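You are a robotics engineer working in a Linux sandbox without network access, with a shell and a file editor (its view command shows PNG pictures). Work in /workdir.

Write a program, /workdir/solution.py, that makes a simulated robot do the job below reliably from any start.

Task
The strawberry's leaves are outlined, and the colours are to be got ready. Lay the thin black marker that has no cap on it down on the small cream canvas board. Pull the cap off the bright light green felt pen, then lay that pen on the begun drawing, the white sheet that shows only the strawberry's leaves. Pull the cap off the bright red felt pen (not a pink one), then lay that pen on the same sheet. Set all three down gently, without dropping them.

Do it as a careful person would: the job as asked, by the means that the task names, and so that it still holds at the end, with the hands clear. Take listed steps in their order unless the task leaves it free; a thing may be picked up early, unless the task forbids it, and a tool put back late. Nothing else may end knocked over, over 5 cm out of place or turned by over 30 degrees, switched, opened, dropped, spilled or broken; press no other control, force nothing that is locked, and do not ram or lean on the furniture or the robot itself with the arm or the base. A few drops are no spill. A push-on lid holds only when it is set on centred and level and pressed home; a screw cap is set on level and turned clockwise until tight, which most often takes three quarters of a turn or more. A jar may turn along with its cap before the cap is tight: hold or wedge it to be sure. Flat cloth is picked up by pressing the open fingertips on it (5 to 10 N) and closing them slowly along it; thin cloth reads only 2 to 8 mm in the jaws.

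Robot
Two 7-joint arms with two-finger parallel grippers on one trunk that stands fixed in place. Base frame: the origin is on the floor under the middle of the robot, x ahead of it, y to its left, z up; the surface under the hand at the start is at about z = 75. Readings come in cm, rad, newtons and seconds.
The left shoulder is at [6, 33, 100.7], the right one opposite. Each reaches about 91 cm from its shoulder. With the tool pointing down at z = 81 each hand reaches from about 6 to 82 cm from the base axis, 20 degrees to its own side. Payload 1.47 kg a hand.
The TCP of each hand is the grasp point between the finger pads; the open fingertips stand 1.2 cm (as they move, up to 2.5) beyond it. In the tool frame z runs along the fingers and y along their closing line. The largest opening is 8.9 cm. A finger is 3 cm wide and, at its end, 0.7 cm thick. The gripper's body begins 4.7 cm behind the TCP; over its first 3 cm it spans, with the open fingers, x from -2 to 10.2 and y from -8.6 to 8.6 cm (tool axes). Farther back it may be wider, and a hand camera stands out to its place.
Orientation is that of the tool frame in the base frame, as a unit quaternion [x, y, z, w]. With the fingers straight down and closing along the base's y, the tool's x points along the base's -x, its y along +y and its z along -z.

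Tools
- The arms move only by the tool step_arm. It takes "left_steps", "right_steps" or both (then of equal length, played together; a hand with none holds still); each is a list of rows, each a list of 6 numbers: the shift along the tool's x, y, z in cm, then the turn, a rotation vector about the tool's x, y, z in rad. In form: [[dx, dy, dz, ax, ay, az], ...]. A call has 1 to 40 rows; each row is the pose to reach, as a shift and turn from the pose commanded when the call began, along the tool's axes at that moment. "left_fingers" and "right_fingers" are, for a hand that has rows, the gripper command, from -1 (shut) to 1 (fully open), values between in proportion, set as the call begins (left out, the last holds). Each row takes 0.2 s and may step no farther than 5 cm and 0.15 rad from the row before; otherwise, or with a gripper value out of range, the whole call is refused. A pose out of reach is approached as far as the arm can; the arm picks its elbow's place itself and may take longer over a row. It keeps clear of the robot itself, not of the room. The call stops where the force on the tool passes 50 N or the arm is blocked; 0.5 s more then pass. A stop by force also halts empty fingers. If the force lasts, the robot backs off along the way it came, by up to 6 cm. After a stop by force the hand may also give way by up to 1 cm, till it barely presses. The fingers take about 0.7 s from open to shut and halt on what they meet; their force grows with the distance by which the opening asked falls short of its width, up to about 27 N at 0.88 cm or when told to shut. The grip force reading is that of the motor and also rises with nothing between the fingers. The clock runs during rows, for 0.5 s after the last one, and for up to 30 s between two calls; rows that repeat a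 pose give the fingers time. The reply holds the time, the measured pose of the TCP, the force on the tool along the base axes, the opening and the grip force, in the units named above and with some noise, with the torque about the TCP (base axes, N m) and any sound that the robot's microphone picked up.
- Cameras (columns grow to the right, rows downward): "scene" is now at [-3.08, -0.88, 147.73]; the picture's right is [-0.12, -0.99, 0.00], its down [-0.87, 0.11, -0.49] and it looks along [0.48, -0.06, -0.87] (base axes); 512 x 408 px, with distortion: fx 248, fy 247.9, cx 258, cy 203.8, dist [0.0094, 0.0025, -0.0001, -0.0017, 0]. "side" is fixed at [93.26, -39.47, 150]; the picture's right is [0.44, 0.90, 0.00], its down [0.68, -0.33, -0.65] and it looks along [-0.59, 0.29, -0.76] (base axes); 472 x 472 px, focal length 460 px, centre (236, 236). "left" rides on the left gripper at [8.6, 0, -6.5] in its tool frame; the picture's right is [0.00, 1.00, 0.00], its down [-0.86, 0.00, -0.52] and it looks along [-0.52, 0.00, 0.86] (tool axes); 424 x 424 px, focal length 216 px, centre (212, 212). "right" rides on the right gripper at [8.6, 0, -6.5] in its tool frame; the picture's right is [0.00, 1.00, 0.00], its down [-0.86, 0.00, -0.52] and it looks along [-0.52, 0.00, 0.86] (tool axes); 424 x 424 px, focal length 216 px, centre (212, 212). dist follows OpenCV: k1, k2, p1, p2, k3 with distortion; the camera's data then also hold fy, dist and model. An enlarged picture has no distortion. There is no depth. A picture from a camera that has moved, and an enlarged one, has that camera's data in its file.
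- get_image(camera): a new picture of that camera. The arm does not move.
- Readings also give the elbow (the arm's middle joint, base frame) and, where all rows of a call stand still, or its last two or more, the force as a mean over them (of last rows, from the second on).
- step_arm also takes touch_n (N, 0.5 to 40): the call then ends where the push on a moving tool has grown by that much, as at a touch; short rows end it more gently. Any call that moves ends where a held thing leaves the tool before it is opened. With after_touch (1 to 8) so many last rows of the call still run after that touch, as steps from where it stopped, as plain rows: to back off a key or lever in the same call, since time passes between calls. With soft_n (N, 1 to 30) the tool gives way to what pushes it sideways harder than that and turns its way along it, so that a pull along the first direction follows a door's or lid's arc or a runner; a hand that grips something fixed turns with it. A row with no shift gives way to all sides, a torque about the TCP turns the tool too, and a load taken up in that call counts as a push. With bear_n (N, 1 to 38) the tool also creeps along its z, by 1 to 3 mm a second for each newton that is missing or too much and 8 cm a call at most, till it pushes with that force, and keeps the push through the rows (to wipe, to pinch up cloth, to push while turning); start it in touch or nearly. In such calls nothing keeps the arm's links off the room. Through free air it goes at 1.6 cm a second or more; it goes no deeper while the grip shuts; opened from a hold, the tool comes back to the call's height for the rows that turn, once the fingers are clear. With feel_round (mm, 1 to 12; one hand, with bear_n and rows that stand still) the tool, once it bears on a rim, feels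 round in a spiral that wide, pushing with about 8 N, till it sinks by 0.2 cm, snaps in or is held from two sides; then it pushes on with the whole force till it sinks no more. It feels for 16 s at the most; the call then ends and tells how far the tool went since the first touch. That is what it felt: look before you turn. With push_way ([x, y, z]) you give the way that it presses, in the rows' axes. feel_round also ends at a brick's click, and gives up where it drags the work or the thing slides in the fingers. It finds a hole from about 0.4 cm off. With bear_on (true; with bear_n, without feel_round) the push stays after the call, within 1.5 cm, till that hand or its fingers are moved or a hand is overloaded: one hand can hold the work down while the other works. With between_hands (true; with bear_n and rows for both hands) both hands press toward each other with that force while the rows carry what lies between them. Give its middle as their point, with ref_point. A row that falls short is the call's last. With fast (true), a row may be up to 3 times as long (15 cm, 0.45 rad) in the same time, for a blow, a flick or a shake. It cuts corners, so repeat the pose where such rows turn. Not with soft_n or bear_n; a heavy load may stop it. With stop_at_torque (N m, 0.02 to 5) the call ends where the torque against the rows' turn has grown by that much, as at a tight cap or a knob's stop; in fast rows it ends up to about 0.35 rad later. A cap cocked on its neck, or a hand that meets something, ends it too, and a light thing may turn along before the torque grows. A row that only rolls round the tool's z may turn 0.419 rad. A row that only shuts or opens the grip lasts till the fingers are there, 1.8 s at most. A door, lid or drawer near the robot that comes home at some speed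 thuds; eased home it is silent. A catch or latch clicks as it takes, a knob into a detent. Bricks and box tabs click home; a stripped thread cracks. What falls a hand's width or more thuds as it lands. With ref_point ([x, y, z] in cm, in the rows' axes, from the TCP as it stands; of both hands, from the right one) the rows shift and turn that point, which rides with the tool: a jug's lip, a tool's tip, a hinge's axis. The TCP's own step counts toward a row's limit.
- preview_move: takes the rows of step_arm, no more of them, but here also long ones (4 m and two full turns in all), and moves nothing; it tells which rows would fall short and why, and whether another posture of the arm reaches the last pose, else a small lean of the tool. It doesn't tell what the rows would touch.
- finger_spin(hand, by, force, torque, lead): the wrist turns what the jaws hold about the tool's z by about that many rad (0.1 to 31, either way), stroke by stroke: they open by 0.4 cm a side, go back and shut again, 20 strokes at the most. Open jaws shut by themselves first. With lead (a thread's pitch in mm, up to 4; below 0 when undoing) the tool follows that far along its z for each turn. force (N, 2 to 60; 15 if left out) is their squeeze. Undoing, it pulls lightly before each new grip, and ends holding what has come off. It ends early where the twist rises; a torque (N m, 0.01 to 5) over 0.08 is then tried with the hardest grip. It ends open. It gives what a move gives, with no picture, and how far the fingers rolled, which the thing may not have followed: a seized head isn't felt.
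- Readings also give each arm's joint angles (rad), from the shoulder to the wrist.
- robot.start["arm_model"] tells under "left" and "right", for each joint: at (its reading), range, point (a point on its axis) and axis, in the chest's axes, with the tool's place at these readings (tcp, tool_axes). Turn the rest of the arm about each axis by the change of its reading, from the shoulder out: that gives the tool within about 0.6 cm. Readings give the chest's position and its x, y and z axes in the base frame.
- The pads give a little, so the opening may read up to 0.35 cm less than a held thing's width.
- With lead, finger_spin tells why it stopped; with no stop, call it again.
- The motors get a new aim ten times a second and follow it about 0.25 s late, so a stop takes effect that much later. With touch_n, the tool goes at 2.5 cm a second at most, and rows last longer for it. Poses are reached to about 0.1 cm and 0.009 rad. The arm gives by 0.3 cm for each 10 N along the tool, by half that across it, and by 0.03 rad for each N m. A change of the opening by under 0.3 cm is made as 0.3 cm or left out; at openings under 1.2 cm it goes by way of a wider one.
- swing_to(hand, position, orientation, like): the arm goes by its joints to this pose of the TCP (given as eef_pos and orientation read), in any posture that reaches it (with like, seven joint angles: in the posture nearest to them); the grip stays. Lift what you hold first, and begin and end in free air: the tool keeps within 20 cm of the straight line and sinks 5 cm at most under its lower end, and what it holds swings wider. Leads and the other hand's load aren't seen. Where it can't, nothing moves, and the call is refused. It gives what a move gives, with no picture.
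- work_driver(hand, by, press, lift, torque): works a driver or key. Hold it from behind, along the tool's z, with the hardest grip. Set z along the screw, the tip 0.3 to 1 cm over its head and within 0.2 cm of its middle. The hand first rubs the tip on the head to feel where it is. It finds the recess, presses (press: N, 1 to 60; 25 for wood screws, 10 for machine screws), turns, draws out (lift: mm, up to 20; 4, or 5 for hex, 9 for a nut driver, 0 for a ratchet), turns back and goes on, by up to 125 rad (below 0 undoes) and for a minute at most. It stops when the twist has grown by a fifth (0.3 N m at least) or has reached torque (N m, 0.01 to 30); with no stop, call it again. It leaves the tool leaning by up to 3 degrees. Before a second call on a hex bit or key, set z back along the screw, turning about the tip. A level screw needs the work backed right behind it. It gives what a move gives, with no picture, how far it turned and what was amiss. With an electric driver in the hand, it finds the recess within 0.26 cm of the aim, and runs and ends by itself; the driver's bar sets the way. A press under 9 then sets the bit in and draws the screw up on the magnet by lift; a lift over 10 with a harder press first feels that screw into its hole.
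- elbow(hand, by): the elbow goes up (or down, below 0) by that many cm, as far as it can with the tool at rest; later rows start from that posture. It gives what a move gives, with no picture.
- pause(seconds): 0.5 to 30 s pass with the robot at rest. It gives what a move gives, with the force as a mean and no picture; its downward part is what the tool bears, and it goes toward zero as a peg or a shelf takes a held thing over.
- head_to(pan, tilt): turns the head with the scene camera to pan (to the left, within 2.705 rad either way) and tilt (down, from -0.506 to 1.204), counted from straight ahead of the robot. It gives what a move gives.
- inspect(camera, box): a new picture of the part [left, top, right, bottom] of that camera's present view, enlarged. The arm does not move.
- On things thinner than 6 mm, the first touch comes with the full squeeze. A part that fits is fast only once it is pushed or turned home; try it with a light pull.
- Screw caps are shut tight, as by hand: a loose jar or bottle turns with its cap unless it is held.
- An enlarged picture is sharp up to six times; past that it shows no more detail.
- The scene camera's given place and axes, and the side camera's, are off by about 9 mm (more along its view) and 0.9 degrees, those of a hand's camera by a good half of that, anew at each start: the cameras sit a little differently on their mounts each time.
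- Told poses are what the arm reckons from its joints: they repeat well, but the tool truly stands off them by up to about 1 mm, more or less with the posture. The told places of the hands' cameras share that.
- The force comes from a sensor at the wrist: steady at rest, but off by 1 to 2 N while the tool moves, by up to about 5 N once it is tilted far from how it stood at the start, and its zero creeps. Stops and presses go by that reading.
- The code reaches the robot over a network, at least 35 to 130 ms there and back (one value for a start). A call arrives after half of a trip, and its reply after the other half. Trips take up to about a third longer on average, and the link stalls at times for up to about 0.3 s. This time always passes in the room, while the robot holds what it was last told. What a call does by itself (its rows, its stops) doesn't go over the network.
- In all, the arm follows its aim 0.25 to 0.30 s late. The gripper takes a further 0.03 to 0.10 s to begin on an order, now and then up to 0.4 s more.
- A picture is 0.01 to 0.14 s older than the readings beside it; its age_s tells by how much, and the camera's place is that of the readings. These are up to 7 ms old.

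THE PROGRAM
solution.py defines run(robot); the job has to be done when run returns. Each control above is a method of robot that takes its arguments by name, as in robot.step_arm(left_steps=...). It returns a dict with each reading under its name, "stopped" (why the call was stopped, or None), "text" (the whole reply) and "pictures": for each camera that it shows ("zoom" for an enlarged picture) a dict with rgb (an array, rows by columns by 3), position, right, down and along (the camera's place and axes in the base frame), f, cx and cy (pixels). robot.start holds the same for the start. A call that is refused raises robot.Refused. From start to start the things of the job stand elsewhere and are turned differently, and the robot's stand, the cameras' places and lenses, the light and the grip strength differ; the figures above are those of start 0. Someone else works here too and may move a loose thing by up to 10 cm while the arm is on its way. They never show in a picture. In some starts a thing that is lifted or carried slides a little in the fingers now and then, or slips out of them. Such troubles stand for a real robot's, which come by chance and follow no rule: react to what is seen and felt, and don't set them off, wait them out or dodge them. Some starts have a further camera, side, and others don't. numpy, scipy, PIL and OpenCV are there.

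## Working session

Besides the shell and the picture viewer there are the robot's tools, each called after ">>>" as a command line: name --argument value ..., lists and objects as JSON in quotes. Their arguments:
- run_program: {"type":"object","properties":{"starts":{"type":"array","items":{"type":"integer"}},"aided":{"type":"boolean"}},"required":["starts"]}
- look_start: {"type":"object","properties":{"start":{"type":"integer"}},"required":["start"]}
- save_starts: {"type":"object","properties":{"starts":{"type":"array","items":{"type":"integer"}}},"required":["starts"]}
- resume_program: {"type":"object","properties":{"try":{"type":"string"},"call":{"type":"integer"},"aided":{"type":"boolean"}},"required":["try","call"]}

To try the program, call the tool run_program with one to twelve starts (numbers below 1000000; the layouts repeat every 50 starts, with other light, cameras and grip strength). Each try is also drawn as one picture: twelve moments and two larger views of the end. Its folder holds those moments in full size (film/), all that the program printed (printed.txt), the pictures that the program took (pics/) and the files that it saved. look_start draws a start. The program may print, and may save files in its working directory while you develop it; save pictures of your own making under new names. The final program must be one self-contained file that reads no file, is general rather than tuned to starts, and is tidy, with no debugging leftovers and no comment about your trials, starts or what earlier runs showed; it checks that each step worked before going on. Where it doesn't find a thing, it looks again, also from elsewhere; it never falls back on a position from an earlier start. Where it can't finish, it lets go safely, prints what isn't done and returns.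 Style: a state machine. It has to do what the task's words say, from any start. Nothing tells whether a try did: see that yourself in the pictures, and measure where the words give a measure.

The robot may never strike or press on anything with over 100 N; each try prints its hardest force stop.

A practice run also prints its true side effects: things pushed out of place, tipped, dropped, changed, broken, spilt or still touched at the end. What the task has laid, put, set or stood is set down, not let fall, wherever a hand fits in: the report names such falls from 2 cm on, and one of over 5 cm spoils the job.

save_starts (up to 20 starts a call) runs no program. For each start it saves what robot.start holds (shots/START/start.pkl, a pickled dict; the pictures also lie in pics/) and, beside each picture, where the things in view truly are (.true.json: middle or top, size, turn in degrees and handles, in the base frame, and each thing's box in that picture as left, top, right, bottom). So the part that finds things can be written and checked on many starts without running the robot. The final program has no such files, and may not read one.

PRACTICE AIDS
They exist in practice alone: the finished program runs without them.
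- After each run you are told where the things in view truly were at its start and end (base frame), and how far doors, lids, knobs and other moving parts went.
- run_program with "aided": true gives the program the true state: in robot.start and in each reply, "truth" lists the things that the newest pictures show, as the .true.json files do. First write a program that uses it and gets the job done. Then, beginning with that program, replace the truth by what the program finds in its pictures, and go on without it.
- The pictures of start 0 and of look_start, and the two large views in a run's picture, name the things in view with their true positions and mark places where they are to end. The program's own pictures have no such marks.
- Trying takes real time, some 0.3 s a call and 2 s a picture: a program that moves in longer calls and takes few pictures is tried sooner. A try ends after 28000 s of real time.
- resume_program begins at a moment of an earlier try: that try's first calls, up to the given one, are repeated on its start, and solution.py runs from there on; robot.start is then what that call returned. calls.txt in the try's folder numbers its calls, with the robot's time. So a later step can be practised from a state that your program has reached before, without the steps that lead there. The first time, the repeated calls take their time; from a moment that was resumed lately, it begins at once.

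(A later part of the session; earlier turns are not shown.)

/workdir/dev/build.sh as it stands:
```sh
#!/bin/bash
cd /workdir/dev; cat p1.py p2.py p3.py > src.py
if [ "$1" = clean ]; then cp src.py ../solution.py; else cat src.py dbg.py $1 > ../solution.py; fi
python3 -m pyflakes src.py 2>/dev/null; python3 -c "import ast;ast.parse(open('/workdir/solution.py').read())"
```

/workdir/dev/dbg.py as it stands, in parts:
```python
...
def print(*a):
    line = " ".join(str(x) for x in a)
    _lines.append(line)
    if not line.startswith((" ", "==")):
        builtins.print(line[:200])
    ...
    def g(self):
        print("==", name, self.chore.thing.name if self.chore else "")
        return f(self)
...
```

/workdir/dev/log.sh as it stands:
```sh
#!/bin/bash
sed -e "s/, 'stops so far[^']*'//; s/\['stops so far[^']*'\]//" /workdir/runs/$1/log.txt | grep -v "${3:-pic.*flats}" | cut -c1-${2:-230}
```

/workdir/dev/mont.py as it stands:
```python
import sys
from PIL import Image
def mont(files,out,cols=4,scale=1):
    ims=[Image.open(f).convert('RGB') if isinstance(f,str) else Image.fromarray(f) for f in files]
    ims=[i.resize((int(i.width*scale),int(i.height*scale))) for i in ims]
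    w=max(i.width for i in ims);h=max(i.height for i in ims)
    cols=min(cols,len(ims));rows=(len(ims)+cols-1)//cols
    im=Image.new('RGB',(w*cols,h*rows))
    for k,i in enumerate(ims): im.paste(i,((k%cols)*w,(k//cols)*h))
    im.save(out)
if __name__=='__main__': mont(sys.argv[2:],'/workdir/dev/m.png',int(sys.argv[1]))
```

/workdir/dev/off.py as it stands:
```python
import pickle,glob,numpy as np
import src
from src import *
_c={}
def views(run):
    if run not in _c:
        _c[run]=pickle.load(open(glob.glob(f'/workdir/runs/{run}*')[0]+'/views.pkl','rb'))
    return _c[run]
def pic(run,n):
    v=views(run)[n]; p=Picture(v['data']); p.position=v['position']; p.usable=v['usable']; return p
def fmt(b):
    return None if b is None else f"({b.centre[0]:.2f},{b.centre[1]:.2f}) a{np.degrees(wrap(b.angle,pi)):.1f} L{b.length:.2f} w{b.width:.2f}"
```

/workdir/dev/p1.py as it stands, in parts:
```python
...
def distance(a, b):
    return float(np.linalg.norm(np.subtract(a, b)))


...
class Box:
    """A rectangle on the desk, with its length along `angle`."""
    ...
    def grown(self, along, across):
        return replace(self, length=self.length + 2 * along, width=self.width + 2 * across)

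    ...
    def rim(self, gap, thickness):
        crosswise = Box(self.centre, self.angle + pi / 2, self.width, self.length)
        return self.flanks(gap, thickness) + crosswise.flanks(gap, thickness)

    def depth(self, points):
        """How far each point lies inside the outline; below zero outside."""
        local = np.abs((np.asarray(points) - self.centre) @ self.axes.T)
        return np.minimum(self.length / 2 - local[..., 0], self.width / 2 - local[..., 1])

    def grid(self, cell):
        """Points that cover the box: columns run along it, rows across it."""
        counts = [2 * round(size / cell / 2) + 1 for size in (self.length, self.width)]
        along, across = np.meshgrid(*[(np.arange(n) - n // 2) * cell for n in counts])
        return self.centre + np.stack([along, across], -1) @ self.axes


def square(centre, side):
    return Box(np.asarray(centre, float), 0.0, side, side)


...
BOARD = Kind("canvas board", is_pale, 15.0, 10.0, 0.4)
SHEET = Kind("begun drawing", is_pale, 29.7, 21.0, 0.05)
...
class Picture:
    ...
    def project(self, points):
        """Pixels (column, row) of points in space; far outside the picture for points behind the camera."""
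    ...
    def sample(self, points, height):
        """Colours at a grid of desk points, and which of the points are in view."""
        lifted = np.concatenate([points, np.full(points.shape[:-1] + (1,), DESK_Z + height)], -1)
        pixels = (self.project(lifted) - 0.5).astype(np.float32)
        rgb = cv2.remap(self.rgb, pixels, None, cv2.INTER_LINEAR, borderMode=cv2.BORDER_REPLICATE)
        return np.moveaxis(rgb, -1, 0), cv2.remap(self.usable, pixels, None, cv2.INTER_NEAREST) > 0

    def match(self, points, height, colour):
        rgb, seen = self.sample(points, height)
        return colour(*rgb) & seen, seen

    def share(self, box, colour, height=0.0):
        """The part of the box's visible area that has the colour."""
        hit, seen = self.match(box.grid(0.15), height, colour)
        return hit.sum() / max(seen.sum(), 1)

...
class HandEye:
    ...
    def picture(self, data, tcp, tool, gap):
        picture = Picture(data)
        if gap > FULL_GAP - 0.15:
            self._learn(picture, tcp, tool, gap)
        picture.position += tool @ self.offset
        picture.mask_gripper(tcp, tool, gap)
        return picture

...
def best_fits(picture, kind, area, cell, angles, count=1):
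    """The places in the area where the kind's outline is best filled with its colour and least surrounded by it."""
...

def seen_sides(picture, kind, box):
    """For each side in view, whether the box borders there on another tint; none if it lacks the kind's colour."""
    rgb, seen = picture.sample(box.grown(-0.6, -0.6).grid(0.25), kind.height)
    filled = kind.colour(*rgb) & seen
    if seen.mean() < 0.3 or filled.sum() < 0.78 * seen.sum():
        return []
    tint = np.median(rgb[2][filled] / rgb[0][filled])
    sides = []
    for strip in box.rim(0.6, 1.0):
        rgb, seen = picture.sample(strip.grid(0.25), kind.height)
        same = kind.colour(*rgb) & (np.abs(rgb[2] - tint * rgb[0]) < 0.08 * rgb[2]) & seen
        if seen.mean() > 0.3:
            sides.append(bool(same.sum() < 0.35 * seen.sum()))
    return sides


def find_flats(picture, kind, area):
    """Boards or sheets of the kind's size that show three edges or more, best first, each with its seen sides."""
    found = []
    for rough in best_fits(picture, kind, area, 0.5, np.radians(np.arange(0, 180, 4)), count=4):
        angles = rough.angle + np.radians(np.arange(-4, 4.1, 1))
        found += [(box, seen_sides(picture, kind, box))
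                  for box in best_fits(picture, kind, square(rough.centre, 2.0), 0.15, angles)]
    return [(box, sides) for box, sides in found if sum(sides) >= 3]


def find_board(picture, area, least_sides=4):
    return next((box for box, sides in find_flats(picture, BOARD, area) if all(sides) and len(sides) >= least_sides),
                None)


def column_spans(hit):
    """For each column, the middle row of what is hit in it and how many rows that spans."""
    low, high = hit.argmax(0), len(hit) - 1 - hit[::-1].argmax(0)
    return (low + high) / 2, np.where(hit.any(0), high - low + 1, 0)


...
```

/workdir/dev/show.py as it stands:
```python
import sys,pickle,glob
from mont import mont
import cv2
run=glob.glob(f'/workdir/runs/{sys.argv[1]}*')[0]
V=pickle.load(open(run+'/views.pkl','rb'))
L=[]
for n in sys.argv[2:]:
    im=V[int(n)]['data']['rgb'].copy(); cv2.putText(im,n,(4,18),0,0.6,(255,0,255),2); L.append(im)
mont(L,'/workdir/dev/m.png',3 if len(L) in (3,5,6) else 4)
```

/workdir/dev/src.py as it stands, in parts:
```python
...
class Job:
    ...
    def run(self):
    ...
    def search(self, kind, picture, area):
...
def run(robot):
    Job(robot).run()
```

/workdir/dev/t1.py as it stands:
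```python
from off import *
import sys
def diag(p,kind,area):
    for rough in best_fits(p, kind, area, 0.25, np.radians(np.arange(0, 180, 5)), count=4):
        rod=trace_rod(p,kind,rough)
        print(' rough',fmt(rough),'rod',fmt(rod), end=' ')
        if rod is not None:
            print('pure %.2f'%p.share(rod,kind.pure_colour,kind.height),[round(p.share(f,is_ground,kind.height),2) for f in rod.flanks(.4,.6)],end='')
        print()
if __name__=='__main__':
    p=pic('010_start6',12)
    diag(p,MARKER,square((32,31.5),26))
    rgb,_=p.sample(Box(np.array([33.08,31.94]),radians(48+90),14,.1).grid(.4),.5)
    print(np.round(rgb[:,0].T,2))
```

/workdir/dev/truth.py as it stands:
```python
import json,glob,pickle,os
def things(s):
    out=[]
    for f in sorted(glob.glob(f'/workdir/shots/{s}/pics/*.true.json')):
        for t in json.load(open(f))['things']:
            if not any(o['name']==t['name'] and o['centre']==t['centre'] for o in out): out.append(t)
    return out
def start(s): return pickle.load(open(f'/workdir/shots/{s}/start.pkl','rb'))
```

```bash
cd /workdir/dev && ./log.sh 011_start10 200 zzzz | sed 's/q\[[^]]*\]//' | cut -c1-150 | grep -v "swing" | head -75; echo; ./log.sh 011_start10 150 zzz | grep -v " step_ \| swing " | sed -n 18,110p | cut -c1-110
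```

```text
== survey 
  pic3 flats canvas board []
  pic4 flats canvas board [('(29.16,26.58) a-83.0 ', [True, True, True, True]), ('(54.03,53.49) a-86.0 ', [False, True, True, True]), ('(65.45,54.20) 
  pic3 rod black marker (66.27,-14.22) a51.3 L12.24 w1.25
== make_plan black marker
== approach black marker
    16.1 step_ r n21 (66.19,-14.21) h8.70 y51 l0 gap 8.88 F[0.0, -0.2, 0.4]  
  pic5 rod black marker (65.33,-12.79) a52.1 L11.83 w0.95
== pick_up black marker
    17.4 step_ r n1 (66.09,-14.13) h8.72 y51 l0 gap 3.28 F[-0.2, 0.2, 0.2]  
    19.0 step_ r n4 (65.34,-12.84) h2.06 y52 l0 gap 3.28 F[0.1, 0.1, 0.3]  
    22.7 step_ r n13 (65.31,-12.83) h0.21 y52 l0 gap 3.28 F[-0.3, 0.4, 0.7]  ["stopped in row 13 (right hand): the force on the tool changed by as muc
    23.7 step_ r n2 (65.31,-12.85) h0.42 y52 l0 gap 3.28 F[0.0, 0.4, 0.1]  
    24.9 step_ r n1 (65.31,-12.85) h0.41 y52 l0 gap 1.01 F[-0.3, 0.4, 0.4]  
    26.1 step_ r n3 (65.34,-12.82) h3.06 y52 l0 gap 1.01 F[-0.5, 0.1, 0.0]  
== carry black marker
    31.3 step_ r n23 (29.14,26.54) h2.85 y97 l0 gap 1.01 F[-0.1, 0.1, 0.0]  
  pic6 flats canvas board [('(28.85,26.25) a-82.0 ', [True, True, True])]
== set_down black marker
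    34.7 step_ r n13 (28.68,26.23) h1.00 y98 l0 gap 1.01 F[-0.7, -0.1, 0.4]  
    35.7 step_ r n1 (28.81,26.21) h1.03 y98 l0 gap 2.31 F[-0.1, 0.3, 0.3]  
    37.1 step_ r n4 (28.70,26.24) h8.97 y98 l0 gap 2.31 F[0.0, 0.0, 0.2]  
== survey black marker
    38.6 step_ r n1 (28.74,26.24) h8.96 y98 l0 gap 8.88 F[-0.3, -0.1, 0.1]  
    43.0 step_ r n19 (55.25,-22.50) h13.09 y27 l0 gap 8.88 F[-0.4, 0.3, 0.0]  
    47.4 step_ r n19 (32.25,-59.16) h17.24 y-45 l-0 gap 8.88 F[0.0, 0.1, 0.3]  
  pic7 flats canvas board []
  pic8 flats canvas board [('(28.25,27.95) a-83.0 ', [True, True, True, True]), ('(17.23,40.62) a60.0 L', [True, True, False, True])]
  pic7 rod black marker None
  pic9 rod black marker (28.35,28.02) a-81.9 L12.36 w1.10
  pic7 flats begun drawing [('(62.01,-7.67) a88.0 L', [True, True, True, True])]
  pic10 ink 8.6
  pic7 rod green pen (34.87,-6.37) a-0.6 L15.14 w1.45
== make_plan green pen
== approach green pen
    52.2 step_ r n2 (34.86,-6.37) h9.00 y-0 l-0 gap 8.88 F[-0.3, 0.3, 0.4]  
  pic11 rod green pen (35.64,-6.97) a0.1 L14.56 w1.35
  capped True
== uncap green pen
    53.6 step_ r n1 (34.85,-6.39) h8.99 y-1 l-0 gap 3.57 F[-0.2, 0.1, 0.0]  
    55.2 step_ r n5 (41.41,-7.07) h2.00 y0 l12 gap 3.57 F[-0.3, 0.3, 0.5]  
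    58.2 step_ r n12 (41.40,-6.91) h0.24 y-0 l12 gap 3.57 F[0.1, 0.2, 0.8]  
    59.4 step_ r n1 (41.41,-6.91) h0.24 y-0 l12 gap 1.28 F[0.1, 0.4, 1.0]  
    65.0 step_ l n7 (29.87,-6.99) h9.04 y-180 l12 gap 8.88 F[-0.6, -0.1, 0.0]  
    66.3 step_ l n1 (29.86,-6.96) h9.04 y-180 l12 gap 3.59 F[-0.2, -0.3, 0.1]  
    67.8 step_ l n4 (30.01,-6.99) h2.04 y-180 l12 gap 3.59 F[-1.3, -0.5, -0.3]  
    71.2 step_ l n13 (30.08,-6.98) h0.19 y-180 l12 gap 3.59 F[-0.6, -0.6, 0.3]  
    72.3 step_ l n1 (30.07,-6.96) h0.17 y-180 l12 gap 1.28 F[-1.1, 0.5, 0.3]  
    77.4 step_ r n22 (46.92,-6.96) h0.25 y-0 l12 gap 1.28 F[-0.2, 0.1, 0.9]  ['heard: pop']
    78.3 step_ l n1 (30.07,-6.99) h0.19 y-180 l12 gap 2.6 F[-0.5, 0.0, 0.0]  
    79.8 step_ l n4 (29.95,-6.98) h8.99 y-180 l12 gap 2.6 F[-0.5, -0.8, 0.2]  
    80.8 step_ r n1 (46.91,-6.95) h0.26 y-0 l12 gap 2.6 F[-0.3, 0.2, 0.8]  
    82.2 step_ r n4 (46.93,-6.94) h9.05 y-0 l12 gap 2.6 F[0.0, 0.1, 0.6]  
== survey green pen
    83.4 step_ r n1 (46.96,-6.96) h8.91 y-0 l12 gap 8.88 F[-0.2, 0.1, 0.6]  
    88.0 step_ r n20 (32.01,-59.00) h17.21 y-45 l-0 gap 8.88 F[-0.6, 0.3, -0.2]  
    89.2 step_ l n1 (29.94,-6.98) h9.01 y-180 l12 gap 8.88 F[-0.8, -0.1, 0.1]  
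    93.8 step_ l n20 (47.54,27.93) h13.04 y-68 l6 gap 8.88 F[-0.8, -0.7, -0.3]  
    98.5 step_ l n20 (32.12,59.10) h16.86 y45 l0 gap 8.88 F[-0.9, -0.7, 0.3]  
  pic13 flats canvas board [('(29.05,27.22) a-83.0 ', [True, True, True])]
  pic14 flats canvas board [('(18.33,41.76) a53.0 L', [True, True, True, True]), ('(28.97,27.38) a-83.0 ', [True, True, True, True])]
  pic13 rod black marker None
  pic15 rod black marker (29.12,27.42) a-81.8 L12.41 w1.10
== make_plan black marker
== approach black marker
   104.9 step_ r n19 (55.75,-22.51) h12.93 y27 l-0 gap 8.88 F[-0.1, 0.4, -0.2]  
   109.5 step_ r n19 (29.21,27.45) h8.94 y98 l0 gap 8.88 F[-0.5, 0.2, 0.0]  
  pic16 rod black marker (28.81,26.21) a-81.8 L12.18 w0.95
== pick_up black marker
   110.9 step_ r n1 (29.22,27.44) h8.96 y98 l0 gap 3.23 F[-0.3, -0.1, 0.1]  
   112.5 step_ r n4 (28.74,26.21) h2.00 y98 l0 gap 3.23 F[-0.3, 0.1, 0.5]  
   115.8 step_ r n12 (28.90,26.25) h0.50 y98 l0 gap 3.23 F[0.0, 0.1, 1.0]  ["stopped in row 12 (right hand): the force on the tool changed by as much 
   116.8 step_ r n2 (28.85,26.23) h0.74 y98 l0 gap 3.23 F[-0.1, 0.0, 0.2]  
   118.0 step_ r n1 (28.86,26.22) h0.73 y98 l0 gap 1.01 F[-0.2, 0.1, 0.1]  
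   119.2 step_ r n3 (28.83,26.19) h2.96 y98 l0 gap 1.01 F[-0.2, 0.3, 0.1]  

  pic10 ink 8.6
  pic7 rod green pen (34.87,-6.37) a-0.6 L15.14 w1.45
== make_plan green pen
== approach green pen
  pic11 rod green pen (35.64,-6.97) a0.1 L14.56 w1.35
  capped True
== uncap green pen
== survey green pen
  pic13 flats canvas board [('(29.05,27.22) a-83.0 ', [True, True, True])]
  pic14 flats canvas board [('(18.33,41.76) a53.0 L', [True, True, True, True]), ('(28.97,27.38) a-83.0 ', [Tr
  pic13 rod black marker None
  pic15 rod black marker (29.12,27.42) a-81.8 L12.41 w1.10
== make_plan black marker
== approach black marker
  pic16 rod black marker (28.81,26.21) a-81.8 L12.18 w0.95
== pick_up black marker
== carry black marker
== set_down black marker
== survey black marker
  pic18 flats canvas board []
  pic19 flats canvas board [('(18.28,40.53) a56.0 L', [True, True, True, True])]
  pic18 rod black marker (36.44,-14.36) a-1.0 L11.94 w0.95
== make_plan black marker
== approach black marker
  pic20 rod black marker (37.22,-13.05) a-0.4 L11.59 w0.85
== pick_up black marker
== carry black marker
== set_down black marker
== survey black marker
  pic22 flats canvas board [('(29.59,27.41) a-84.0 ', [True, True, True])]
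  pic23 flats canvas board [('(29.54,27.68) a-83.0 ', [True, True, True])]
  pic22 flats canvas board []
  pic24 flats canvas board [('(29.57,27.48) a-83.0 ', [True, True, True, True]), ('(65.04,35.60) a86.0 L', [Tr
  pic22 rod black marker (37.09,-4.57) a-1.0 L12.04 w0.95
== make_plan black marker
== approach black marker
  pic25 rod black marker (37.01,-4.71) a-0.2 L11.66 w0.90
== pick_up black marker
== carry black marker
  pic26 flats canvas board [('(28.86,26.30) a-82.0 ', [True, True, True])]
== set_down black marker
== survey black marker
  pic27 flats canvas board [('(29.43,27.26) a-83.0 ', [True, True, True])]
  pic28 flats canvas board [('(18.82,41.60) a54.0 L', [True, True, True, True]), ('(29.42,27.46) a-83.0 ', [Tr
  pic27 rod black marker None
  pic29 rod black marker (29.73,27.35) a-82.3 L12.46 w1.10
== make_plan black marker
== approach black marker
  pic30 rod black marker (28.93,26.16) a-82.5 L12.18 w0.90
== pick_up black marker
== carry black marker
== set_down black marker
== survey black marker
  pic32 flats canvas board []
  pic33 flats canvas board [('(18.06,40.48) a55.0 L', [True, True, True, True])]
  pic32 rod black marker (37.32,-15.25) a-0.0 L11.83 w0.95
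== make_plan black marker
== approach black marker
  pic34 rod black marker (38.27,-13.88) a0.8 L11.60 w0.90
== pick_up black marker
PICK_UP: the black marker is not in the right hand
== recover black marker
== survey black marker
  pic35 flats canvas board [('(29.67,27.43) a-84.0 ', [True, True, True])]
  pic36 flats canvas board [('(29.62,27.67) a-83.0 ', [True, True, True])]
  pic35 flats canvas board []
  pic37 flats canvas board [('(29.57,27.53) a-83.0 ', [True, True, True, True]), ('(65.91,55.22) a-86.0 ', [Tr
  pic35 rod black marker (38.41,-13.52) a-0.3 L11.98 w0.95
== make_plan black marker
== approach black marker
  pic38 rod black marker (38.28,-13.49) a0.5 L11.66 w0.90
== pick_up black marker
== carry black marker
  pic39 flats canvas board [('(28.85,26.30) a-82.0 ', [True, True, True])]
== set_down black marker
== survey black marker
  pic40 flats canvas board [('(29.57,27.48) a-84.0 ', [True, True, True])]
  pic41 flats canvas board [('(29.40,27.66) a-83.0 ', [True, True, True, True]), ('(18.56,41.03) a57.0 L', [Tr
  pic40 rod black marker None
  pic42 rod black marker (30.03,27.61) a-82.1 L12.46 w1.10
  pic40 flats begun drawing [('(63.25,-8.05) a87.0 L', [True, True, True, True])]
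  pic40 rod green pen (42.21,-6.99) a-0.4 L14.14 w1.45
== make_plan green pen
== approach green pen
  pic43 rod green pen (42.02,-7.06) a0.5 L13.03 w1.35
  capped False
== pick_up green pen
== carry green pen
== set_down green pen
== survey green pen
  pic45 flats canvas board [('(29.27,27.44) a-83.0 ', [True, True, True])]
  pic46 flats canvas board [('(18.65,41.78) a54.0 L', [True, True, True, True]), ('(29.27,27.49) a-83.0 ', [Tr
  pic45 rod black marker None
```

```bash
cd /workdir/dev && python3 show.py 011_start10 13 14 19 34; ./log.sh 011_start10 330 zzzz | sed 's/q\[[^]]*\]//' | grep -B8 -A8 "^PICK_UP"; for s in 18 19; do echo "--- $s"; ./log.sh 011_start$s 150 zzz | grep -v " step_ \| swing " | cut -c1-150 | head -48; done
```

```text
   237.6 step_ r n14 (37.36,-15.32) h8.82 y-0 l0 gap 8.84 F[0.1, -0.1, 0.2]  
  pic34 rod black marker (38.27,-13.88) a0.8 L11.60 w0.90
== pick_up black marker
   239.0 step_ r n1 (37.38,-15.31) h8.83 y-0 l0 gap 3.32 F[0.0, 0.2, 0.6]  
   240.4 step_ r n4 (38.28,-13.89) h2.01 y0 l0 gap 3.32 F[-0.1, 0.3, 0.7]  
   243.6 step_ r n13 (38.19,-13.85) h0.54 y0 l0 gap 3.32 F[-0.5, 0.2, 0.6]  ["stopped in row 13 (right hand): the force on the tool changed by as much as was asked; the commanded pose now lies on the row's line, as far along as the tool got"]
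   244.6 step_ r n2 (38.30,-13.86) h0.76 y0 l0 gap 3.32 F[-0.4, 0.5, 0.2]  
   245.8 step_ r n1 (38.34,-13.83) h1.04 y1 l-0 gap 0.0 F[-0.9, -0.3, 7.0]  
PICK_UP: the black marker is not in the right hand
== recover black marker
   247.3 step_ r n1 (38.34,-13.81) h1.12 y1 l0 gap 1.28 F[-0.4, 0.4, 2.5]  
   248.8 step_ r n4 (38.26,-13.91) h8.73 y1 l0 gap 1.28 F[0.0, 0.2, 0.5]  
   250.2 step_ r n1 (38.26,-13.88) h8.71 y1 l0 gap 8.88 F[0.0, 0.1, 0.5]  
   253.8 step_ r n15 (32.04,-59.01) h17.08 y-45 l0 gap 8.88 F[-0.2, 0.4, 0.3]  
== survey black marker
  pic35 flats canvas board [('(29.67,27.43) a-84.0 ', [True, True, True])]
  pic36 flats canvas board [('(29.62,27.67) a-83.0 ', [True, True, True])]
--- 18
== survey 
  pic3 flats canvas board []
  pic4 flats canvas board [('(56.51,32.78) a87.0 L', [False, True, True, True]), ('(57.14,50.25) a-86.0 ', [False, True, True, True]), ('(67.63,50.92)
  pic5 flats canvas board []
  pic6 flats canvas board []
  pic7 flats canvas board []
  pic8 flats canvas board []
  pic9 flats canvas board []
  pic10 flats canvas board [('(27.85,25.54) a32.0 L', [True, True, True])]
  pic11 flats canvas board [('(68.29,34.00) a87.0 L', [True, False, True, True])]
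  pic12 flats canvas board [('(57.60,35.07) a87.0 L', [False, True, True, True]), ('(32.56,29.23) a36.0 L', [True, True, True, True])]
  pic3 rod black marker (69.51,-15.31) a52.1 L11.89 w1.25
== make_plan black marker
== approach black marker
  pic13 rod black marker (70.42,-12.61) a52.0 L11.71 w0.95
== survey black marker
  pic14 flats canvas board []
  pic15 flats canvas board [('(32.67,29.93) a36.0 L', [True, True, True, True]), ('(21.51,24.67) a84.0 L', [True, True, True, False])]
  pic14 rod black marker (70.40,-12.60) a52.2 L11.84 w1.25
== make_plan black marker
== approach black marker
  pic16 rod black marker (70.45,-12.50) a52.0 L11.65 w0.95
== pick_up black marker
== carry black marker
  pic17 flats canvas board [('(32.39,29.29) a36.0 L', [True, True, True])]
== set_down black marker
== survey black marker
  pic18 flats canvas board []
  pic19 flats canvas board [('(32.79,30.02) a36.0 L', [True, True, True, True]), ('(21.78,25.25) a80.0 L', [True, True, True, False])]
  pic18 rod black marker None
  pic20 rod black marker (32.90,29.62) a35.7 L12.01 w0.95
  pic18 flats begun drawing [('(67.29,-7.15) a89.0 L', [True, True, True, True])]
  pic21 ink 8.1
  pic18 rod green pen (40.83,-6.32) a-0.4 L14.61 w1.45
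== make_plan green pen
== approach green pen
  pic22 rod green pen (40.78,-6.94) a-0.1 L14.40 w1.35
  capped True
== uncap green pen
== survey green pen
  pic24 flats canvas board []
  pic25 flats canvas board [('(21.80,25.08) a80.0 L', [True, True, True, False]), ('(32.68,29.32) a36.0 L', [True, True, True, True])]
  pic24 rod black marker None
  pic26 rod black marker (32.85,29.00) a35.7 L12.01 w0.95
  pic24 flats begun drawing [('(67.27,-7.80) a89.0 L', [True, True, True, True])]
  pic24 rod green pen (46.71,-6.96) a-0.6 L13.76 w1.45
== make_plan green pen
== approach green pen
--- 19
== survey 
  pic3 flats canvas board []
  pic4 flats canvas board [('(52.19,29.42) a87.0 L', [False, True, True, True]), ('(52.52,46.84) a-86.0 ', [False, True, True, True]), ('(63.14,47.50)
  pic5 flats canvas board []
  pic6 flats canvas board []
  pic7 flats canvas board []
  pic8 flats canvas board []
  pic9 flats canvas board []
  pic10 flats canvas board []
  pic11 flats canvas board [('(63.27,29.69) a86.0 L', [True, False, True, True])]
  pic12 flats canvas board [('(62.64,29.95) a86.0 L', [True, False, True, True]), ('(63.35,48.54) a-86.0 ', [True, False, True, True]), ('(28.48,30.73
  pic3 rod black marker (65.45,-18.21) a52.4 L11.82 w1.25
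== make_plan black marker
== approach black marker
  pic13 rod black marker (65.42,-17.65) a51.6 L11.65 w0.90
== pick_up black marker
== carry black marker
  pic14 flats canvas board [('(28.57,30.56) a11.0 L', [True, True, True])]
== set_down black marker
== survey black marker
  pic15 flats canvas board []
  pic16 flats canvas board [('(28.55,30.39) a12.0 L', [True, True, True, True]), ('(20.58,30.64) a-68.0 ', [True, True, False, True])]
  pic15 rod black marker None
  pic17 rod black marker (28.63,30.14) a10.8 L11.96 w1.00
  pic15 flats begun drawing [('(62.25,-12.33) a89.0 ', [True, True, True, True])]
  pic18 ink 8.2
  pic15 rod green pen (35.80,-11.71) a-0.1 L14.64 w1.45
== make_plan green pen
== approach green pen
  pic19 rod green pen (35.75,-11.95) a-0.5 L14.55 w1.35
  capped True
== uncap green pen
== survey green pen
  pic21 flats canvas board []
  pic22 flats canvas board [('(28.58,30.25) a11.0 L', [True, True, True, True]), ('(21.01,29.51) a-88.0 ', [True, True, True, True])]
  pic21 rod black marker None
  pic23 rod black marker (28.57,29.91) a10.7 L11.86 w1.00
  pic21 flats begun drawing [('(62.09,-12.62) a89.0 ', [True, True, True, True])]
  pic21 rod green pen (41.62,-11.96) a-0.4 L13.74 w1.45
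== make_plan green pen
== approach green pen
  pic24 rod green pen (42.00,-11.93) a-0.6 L12.89 w1.35
  capped False
== pick_up green pen
== carry green pen
== set_down green pen
== survey green pen
  pic26 flats canvas board []
```

View /workdir/dev/m.png

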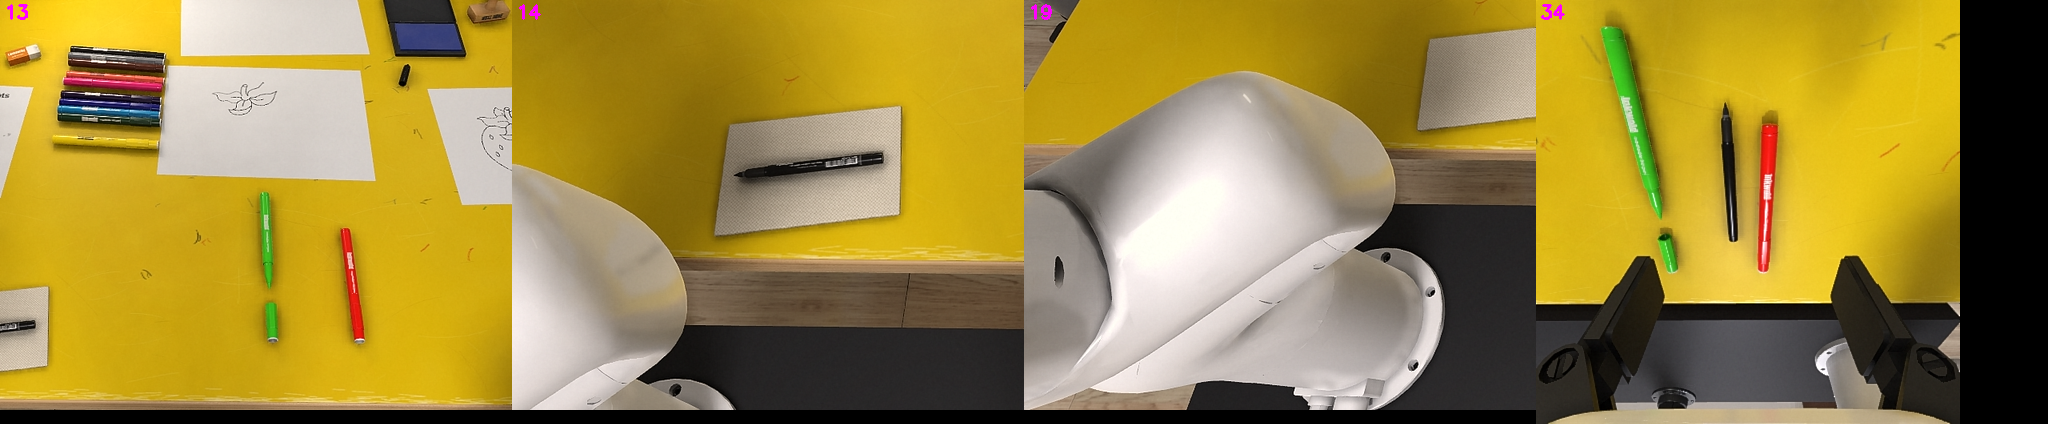

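```bash
cd /workdir/dev && cat > t2.py <<'E'
from t1 import *
from mont import mont
L=[]
for r in ('011_start18','011_start19'):
    p=pic(r,4); L.append(p.data['rgb']); L.append(pic(r,2).data['rgb'])
    for b in best_fits(p,BOARD,Box(np.array([50.0, 34.0]), 0.0, 62.0, 60.0),0.5,np.radians(np.arange(0,180,4)),count=8):
        print(r,fmt(b),seen_sides(p,BOARD,b), round(p.share(b,is_pale),2))
mont(L,'m.png',4)
E
python3 t2.py; python3 - <<'E'
import re,glob
for f in sorted(glob.glob('/workdir/runs/01[01]*/log.txt')):
    L=open(f).read().split('\n'); out=[]
    for i,l in enumerate(L):
        m=re.search(r'step_ (\w) n1[2-3] .* h([\d.]+) .*gap (3\.\d+) F\[(.*?)\]',l)
        if m and float(m[2])<0.5:
            z=lambda s:float(re.search(r'F\[(.*?)\]',s)[1].split(',')[2])
            h=lambda s:float(re.search(r' h([\d.-]+) ',s)[1])
            out.append(f"{m[1]}{h(l):.2f}/{h(L[i+1]):.2f}:{z(l)-z(L[i-1]):+.1f}/{z(L[i+1])-z(L[i-1]):+.1f}"+('!' if 'stopped' in l else ''))
    print(f.split('/')[3][4:],' '.join(out[:8]))
E
```

```text
011_start18 (56.96,32.76) a88.0 L15.00 w10.00 [False, True, True, True] 0.97
011_start18 (57.44,50.27) a-88.0 L15.00 w10.00 [False, True, True, True] 0.96
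011_start18 (67.33,50.90) a-84.0 L15.00 w10.00 [True, False, True, True] 0.97
011_start18 (67.08,32.09) a-88.0 L15.00 w10.00 [True, False, True, True] 0.97
011_start18 (31.77,27.32) a32.0 L15.00 w10.00 [True, True, True, True] 0.97
011_start18 (20.15,10.03) a88.0 L15.00 w10.00 [True, False] 0.99
011_start18 (20.70,56.49) a-88.0 L15.00 w10.00 [True, True, False] 0.99
011_start18 (20.53,40.62) a84.0 L15.00 w10.00 [True, True, True] 1.0
011_start19 (52.34,29.42) a88.0 L15.00 w10.00 [False, True, True, True] 0.97
011_start19 (52.67,46.85) a-84.0 L15.00 w10.00 [False, True, True, True] 0.95
011_start19 (62.54,47.45) a-88.0 L15.00 w10.00 [True, False, True, True] 0.96
011_start19 (62.51,28.66) a84.0 L15.00 w10.00 [True, False, True, True] 0.96
011_start19 (28.87,30.02) a12.0 L15.00 w10.00 [True, True, True, True] 0.97
011_start19 (20.38,45.54) a88.0 L15.00 w10.00 [True, False, True] 0.99
011_start19 (22.20,54.16) a-52.0 L15.00 w10.00 [True, False, False, True] 0.99
011_start19 (20.74,34.95) a-84.0 L15.00 w10.00 [False, True, False] 0.91
start0 r0.22/0.22:-0.1/-0.1 r0.27/0.28:-0.3/+0.0 l0.20/0.19:+0.1/+0.0 r0.29/0.29:-0.1/-0.2 r0.22/0.31:+0.4/+0.4 l0.22/0.21:-0.3/-0.2 r0.23/0.22:-0.5/-0.5
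start3 r0.25/0.25:-0.3/+0.0 r0.25/0.25:+0.0/+0.2 l0.35/0.35:+0.3/+0.2 r0.25/0.24:-0.2/+0.1 r0.18/0.19:+0.4/+0.2 l0.29/0.29:+0.0/+0.1 r0.27/0.26:+0.1/+0.1
start4 r0.17/0.18:-0.3/+0.6 r0.26/0.25:-0.1/+0.1 l0.27/0.27:-0.1/+0.0 r0.28/0.28:+0.1/+0.3 r0.25/0.25:-0.1/-0.2 l0.23/0.26:-0.1/-0.1 r0.22/0.22:+0.5/+0.2
start5 r0.26/0.27:+0.0/+0.2 r0.20/0.21:+0.6/+0.7 l0.26/0.28:-0.3/-0.1 r0.31/0.31:-0.6/-0.7 r0.26/0.26:+0.3/+0.1 l0.24/0.24:+0.5/+0.5 r0.24/0.25:+0.0/+0.0
start6 r0.30/0.30:+0.5/+0.7 r0.29/0.30:-0.1/-0.1 l0.24/0.23:-0.5/-0.6 r0.27/0.27:-0.4/-0.2 r0.33/0.33:-0.1/-0.2 l0.25/0.26:-0.2/-0.1 r0.21/0.21:-0.2/-0.3
start7 r0.26/0.26:-0.2/-0.3 r0.30/0.28:+0.1/+0.0 l0.13/0.15:+0.0/-0.1 r0.25/0.25:+0.2/+0.2 r0.22/0.21:-0.1/+0.1 l0.16/0.19:-0.3/+0.0 r0.26/0.22:+0.1/+0.2
start8 r0.20/0.20:+0.3/+0.8 r0.32/0.31:+0.0/+0.1 l0.26/0.24:+0.4/+0.0 r0.26/0.26:+0.4/+0.4 r0.23/0.24:-0.4/-0.4 l0.20/0.21:-0.5/-0.4 r0.21/0.21:-0.2/-0.3
start9 r0.18/0.19:+0.2/+0.3 r0.25/0.27:+0.6/+0.6 l0.25/0.24:-0.2/-0.1 r0.26/0.26:+0.1/+0.0 r0.25/0.25:+0.1/+0.1 l0.26/0.27:-0.4/-0.2 r0.29/0.25:+0.0/+0.2
start10 r0.21/0.42:+0.4/-0.2! r0.24/0.24:+0.3/+0.5 l0.19/0.17:+0.6/+0.6 r0.19/0.19:-0.4/-0.4 r0.32/0.21:+2.5/+0.2 r0.18/0.17:-0.1/+0.0 r0.27/0.27:-0.2/-0.2 r0.26/0.25:+0.7/+0.7
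start11 r0.29/0.29:+0.1/+0.0 r0.25/0.24:-0.2/-0.3 l0.23/0.22:-0.3/-0.2 r0.24/0.24:+0.0/+0.2 r0.30/0.30:+0.1/-0.2 l0.20/0.20:+0.2/+0.0 r0.17/0.17:+0.0/+0.1
start12 r0.19/0.18:+0.2/+0.2 r0.21/0.21:+0.5/+0.3 l0.23/0.24:-0.1/-0.3 r0.23/0.32:-0.1/-0.4 r0.33/0.33:-0.2/+0.0 l0.22/0.23:+0.0/-0.1 r0.20/0.20:-0.1/-0.1
start13 r0.17/0.18:-0.1/+0.2 r0.33/0.33:+0.1/+0.2 l0.23/0.15:-0.3/-0.5 r0.24/0.21:-0.1/+0.1 r0.31/0.31:+0.4/+0.4 l0.19/0.22:-0.3/+0.1 r0.16/0.16:-0.4/-0.5
start14 r0.26/0.27:-0.1/-0.1 r0.31/0.31:+0.1/-0.1 l0.19/0.20:-0.2/+0.0 r0.32/0.32:-0.1/+0.2 r0.17/0.18:+0.4/+0.3 l0.29/0.28:+0.1/+0.4 r0.20/0.29:-0.2/+2.1
start15 r0.37/0.41:+1.5/+3.3 r0.22/0.24:+0.2/+0.9 l0.22/0.23:-0.2/-0.5 r0.17/0.21:+0.4/+1.1 r0.25/0.25:-0.1/-0.2 l0.20/0.20:-0.4/-0.5 r0.27/0.27:+0.5/+0.7
start16 r0.26/0.26:+0.1/+0.0 r0.30/0.30:+0.2/+0.0 l0.25/0.25:-0.1/+0.0 r0.19/0.20:+0.3/+0.3 r0.29/0.29:+0.3/+0.1 l0.24/0.24:-0.1/+0.0 r0.26/0.26:+0.4/+0.2
start17 r0.19/0.21:-0.3/-0.1 r0.26/0.26:+0.0/-0.2 l0.21/0.20:+0.2/+0.2 r0.24/0.24:+0.4/+0.5 r0.27/0.27:+0.3/+0.4 l0.20/0.21:+0.2/+0.3 r0.26/0.25:+0.2/+0.3
start18 r0.30/0.20:-0.1/-0.1 r0.29/0.30:+0.4/+0.4 l0.29/0.29:+0.2/+0.3 r0.29/0.29:-0.3/-0.2 r0.28/0.28:+0.0/-0.2 l0.22/0.22:+0.3/+0.4 r0.23/0.21:+0.1/-0.1 r0.42/0.63:+0.5/-0.1!
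start19 r0.24/0.27:+0.1/+0.3 r0.30/0.29:-0.1/-0.2 l0.21/0.23:-0.1/+0.0 r0.18/0.18:+0.5/+0.4 r0.34/0.33:+0.2/+0.0 l0.20/0.31:-0.6/+0.0 r0.19/0.20:+0.0/-0.1
```

View /workdir/dev/m.png

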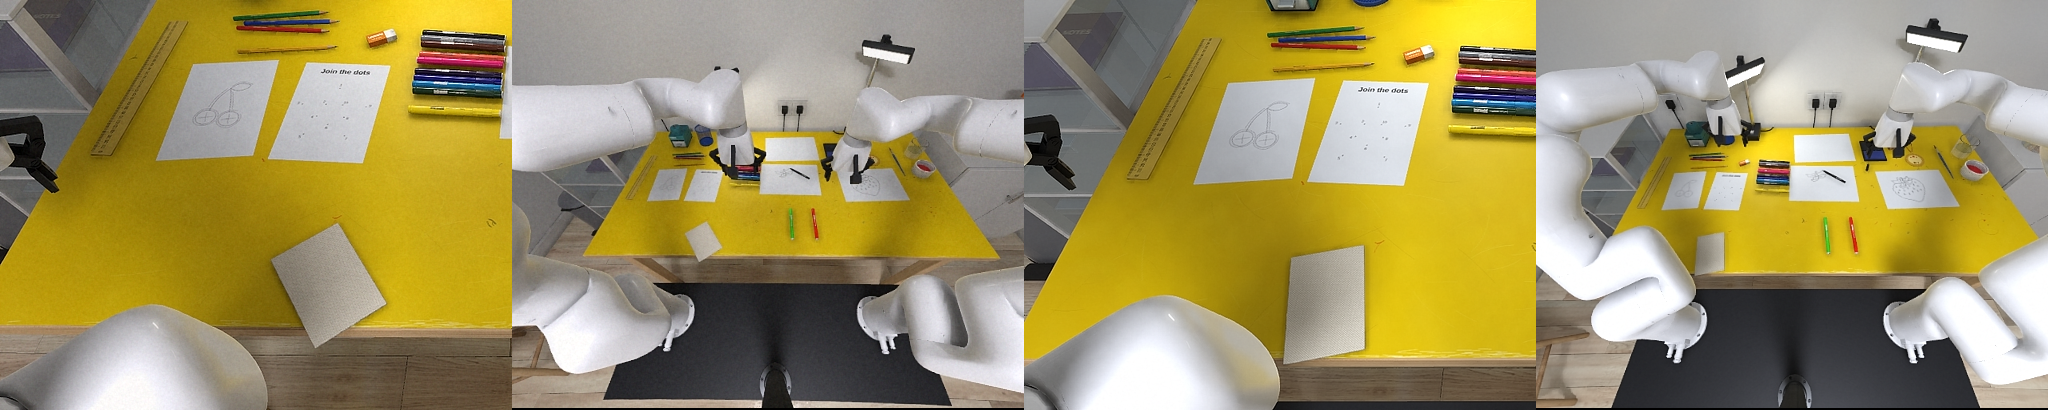

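```bash
cd /workdir/dev && python3 - <<'E'
s=open('p1.py').read()
a=s.index('def seen_sides'); b=s.index('def column_spans')
s=s[:a]+'''def seen_sides(picture, kind, box):
    """For each side in view, whether the colour changes sharply across it; none if the box lacks the kind's colour."""
    filled, seen = picture.match(box.grown(-0.6, -0.6).grid(0.25), kind.height, kind.colour)
    if seen.mean() < 0.3 or filled.sum() < 0.78 * seen.sum():
        return []
    sides = []
    for strips in zip(box.rim(-1.1, 0.5), box.rim(0.6, 0.5)):
        (inner, seen_inner), (outer, seen_outer) = (picture.sample(strip.grid(0.25), kind.height) for strip in strips)
        seen = seen_inner & seen_outer
        step = np.abs(inner - outer).max(0) > 0.2 * inner.max(0)
        if seen.mean() > 0.3:
            sides.append(bool(step[seen].mean() > 0.6))
    return sides


def find_flats(picture, kind, area):
    """Boards or sheets of the kind's size that show three edges or more, best first, each with its seen sides."""
    found = []
    for rough in best_fits(picture, kind, area, 0.5, np.radians(np.arange(0, 180, 4)), count=8):
        angles = rough.angle + np.radians(np.arange(-4, 4.1, 1))
        found += [(box, seen_sides(picture, kind, box))
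                  for box in best_fits(picture, kind, square(rough.centre, 2.0), 0.15, angles)]
    return [(box, sides) for box, sides in found if sum(sides) >= 3]


def find_board(picture, area, least_sides=4):
    """The board in the area, or None; of several that fit, the one with most of the bare desk round it."""
    boards = [box for box, sides in find_flats(picture, BOARD, area) if all(sides) and len(sides) >= least_sides]
    return max(boards, key=lambda box: sum(picture.share(strip, is_desk) for strip in box.rim(0.6, 1.0)), default=None)


'''+s[b:]
open('p1.py','w').write(s)
E
./build.sh; nproc; cat > ev_board.py <<'E'
from off import *
from truth import things
import sys,os,time
from multiprocessing import Pool
cv2.setNumThreads(1)
def job(run):
    s=int(run.split('start')[1])%50
    T=things(s); g=lambda n:[t for t in T if t['name']==n][0]
    bc=np.array(g('canvas board')['centre'][:2]); sc=np.array(g('begun strawberry drawing')['centre'][:2])
    out=[];n4=0;tt=0
    for n in range(3,min(len(views(run)),30)):
        p=pic(run,n); head=p.position[2]>130
        b=Box(bc,radians(g('canvas board')['yaw']),15,10)
        vis=p.sample(b.grown(2,2).grid(.5),.4)[1].mean()
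        for area in (square(bc+[1,2],26),Box(np.array([50.0, 34.0]), 0.0, 62.0, 60.0)):
            t=time.time(); F=find_flats(p,BOARD,area); tt=max(tt,time.time()-t)
            good=[(x,sd) for x,sd in F if all(sd) and len(sd)>=(4 if head or area.length>30 else 3)]
            for x,sd in good:
                if distance(x.centre,bc)>4.5: out.append(f'  FALSE pic{n} {fmt(x)} {sd} {area.length}')
            if vis>.98 and area.depth(bc)>3 and not any(distance(x.centre,bc)<4.5 for x,_ in good): out.append(f'  MISS pic{n} head={head} {area.length} {[(fmt(x)[:20],sd) for x,sd in F if distance(x.centre,bc)<4.5]}')
            else: n4+=vis>.98
        if head and p.sample(Box(sc,radians(89),33,24).grid(.5),0)[1].mean()>.98:
            F=find_flats(p,SHEET,square(sc,26))
            if not F or distance(F[0][0].centre,sc)>4.5: out.append(f'  SHEET pic{n} {[(fmt(x)[:20],sd) for x,sd in F]}')
    return f'{run} ok{n4} t{tt:.2f}\n'+'\n'.join(out)
if __name__=='__main__':
    runs=[r for r in sorted(os.listdir('../runs')) if r[:3] in sys.argv[1:]]
    with Pool(os.cpu_count()) as P:
        for r in P.imap(job,runs): print(r.strip())
E
time python3 ev_board.py 009 010 011
```

```text
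2
009_start1 ok20 t0.24
009_start2 ok0 t0.25
  SHEET pic3 [('(62.44,-2.91) a89.0 ', [True, True, True, True])]
  MISS pic4 head=True 26 []
  FALSE pic4 (38.36,43.78) a8.0 L15.00 w10.00 [True, True, True, True] 62.0
  MISS pic4 head=True 62.0 []
  SHEET pic7 [('(62.30,-2.45) a89.0 ', [True, True, True, True])]
  FALSE pic8 (38.11,44.25) a8.0 L15.00 w10.00 [True, True, True, True] 62.0
  SHEET pic11 [('(62.25,-2.59) a89.0 ', [True, True, True, True])]
  FALSE pic12 (38.13,44.10) a9.0 L15.00 w10.00 [True, True, True, True] 62.0
  FALSE pic13 (38.13,44.10) a9.0 L15.00 w10.00 [True, True, True, True] 62.0
  SHEET pic17 [('(61.81,-2.39) a89.0 ', [True, True, True, True])]
  FALSE pic18 (37.80,44.25) a8.0 L15.00 w10.00 [True, True, True, True] 62.0
  FALSE pic19 (37.80,44.25) a8.0 L15.00 w10.00 [True, True, True, True] 62.0
  SHEET pic22 [('(62.30,-2.45) a89.0 ', [True, True, True, True])]
  FALSE pic23 (38.11,44.25) a8.0 L15.00 w10.00 [True, True, True, True] 62.0
  FALSE pic24 (38.11,44.25) a8.0 L15.00 w10.00 [True, True, True, True] 62.0
  SHEET pic27 [('(61.80,-2.59) a89.0 ', [True, True, True, True])]
  FALSE pic28 (37.77,44.17) a8.0 L15.00 w10.00 [True, True, True, True] 62.0
  FALSE pic29 (37.77,44.17) a8.0 L15.00 w10.00 [True, True, True, True] 62.0
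009_start21 ok20 t0.25
010_start0 ok14 t0.25
010_start3 ok12 t0.24
010_start4 ok8 t0.24
010_start5 ok14 t0.23
010_start6 ok18 t0.23
010_start7 ok12 t0.24
010_start8 ok14 t0.25
010_start9 ok12 t0.23
011_start10 ok18 t0.26
011_start11 ok12 t0.24
011_start12 ok16 t0.23
011_start13 ok20 t0.24
011_start14 ok20 t0.39
011_start15 ok20 t0.20
011_start16 ok12 t0.26
011_start17 ok12 t0.23
011_start18 ok12 t0.25
  MISS pic12 head=False 26 [('(32.56,29.19) a36.0 ', [True, True, True, False])]
  MISS pic12 head=False 62.0 [('(32.64,29.23) a36.0 ', [True, True, True, False])]
011_start19 ok16 t0.20
real	1m26.664s
user	2m46.726s
sys	0m3.438s
```

```bash
cd /workdir/dev && sed -i "s#glob.glob(f'/workdir/runs/{run}\*')\[0\]#f'/workdir/runs/{run}'#" off.py && sed -i "s#glob.glob(f'/workdir/runs/{sys.argv\[1\]}\*')\[0\]#f'/workdir/runs/{sys.argv[1]}'#" show.py && cat > t2.py <<'E'
from t1 import *
from mont import mont
p=pic('011_start18',12); b=Box(np.array([32.56,29.19]),radians(36),15,10)
im=p.data['rgb'].copy(); im[p.usable==0]//=2
for strips in zip(b.rim(-1.1,.5),b.rim(.6,.5)):
    (i,si),(o,so)=(p.sample(s.grid(.25),.4) for s in strips)
    d=np.abs(i-o).max(0)/i.max(0); print(np.round(d[1,::3],2),(si&so).mean())
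    for s in strips:
        for q in p.project(np.c_[s.grid(.5).reshape(-1,2),np.full(s.grid(.5).size//2,75.4)]): cv2.circle(im,(int(q[0]),int(q[1])),0,(255,0,0))
cv2.imwrite('m.png',cv2.resize(im[...,::-1],None,fx=2,fy=2))
E
python3 t2.py
```

```text
[0.06 0.55 0.56 0.55 0.54 0.54 0.54 0.54 0.53 0.55 0.56 0.55 0.56 0.58
 0.57 0.56 0.6  0.6  0.6  0.62 0.49] 1.0
[0.92 0.86 0.34 0.37 0.37 0.39 0.23 0.64 0.72 0.71 0.68 0.67 0.67 0.67
 0.67 0.65 0.68 0.69 0.69 0.69 0.56] 1.0
[0.25 0.65 0.64 0.66 0.65 0.63 0.67 0.66 0.65 0.65 0.68 0.67 0.69 0.61] 1.0
[0.23 0.54 0.53 0.5  0.28 0.1  0.1  0.08 0.12 0.19 0.14 0.27 0.91 0.9 ] 1.0
```

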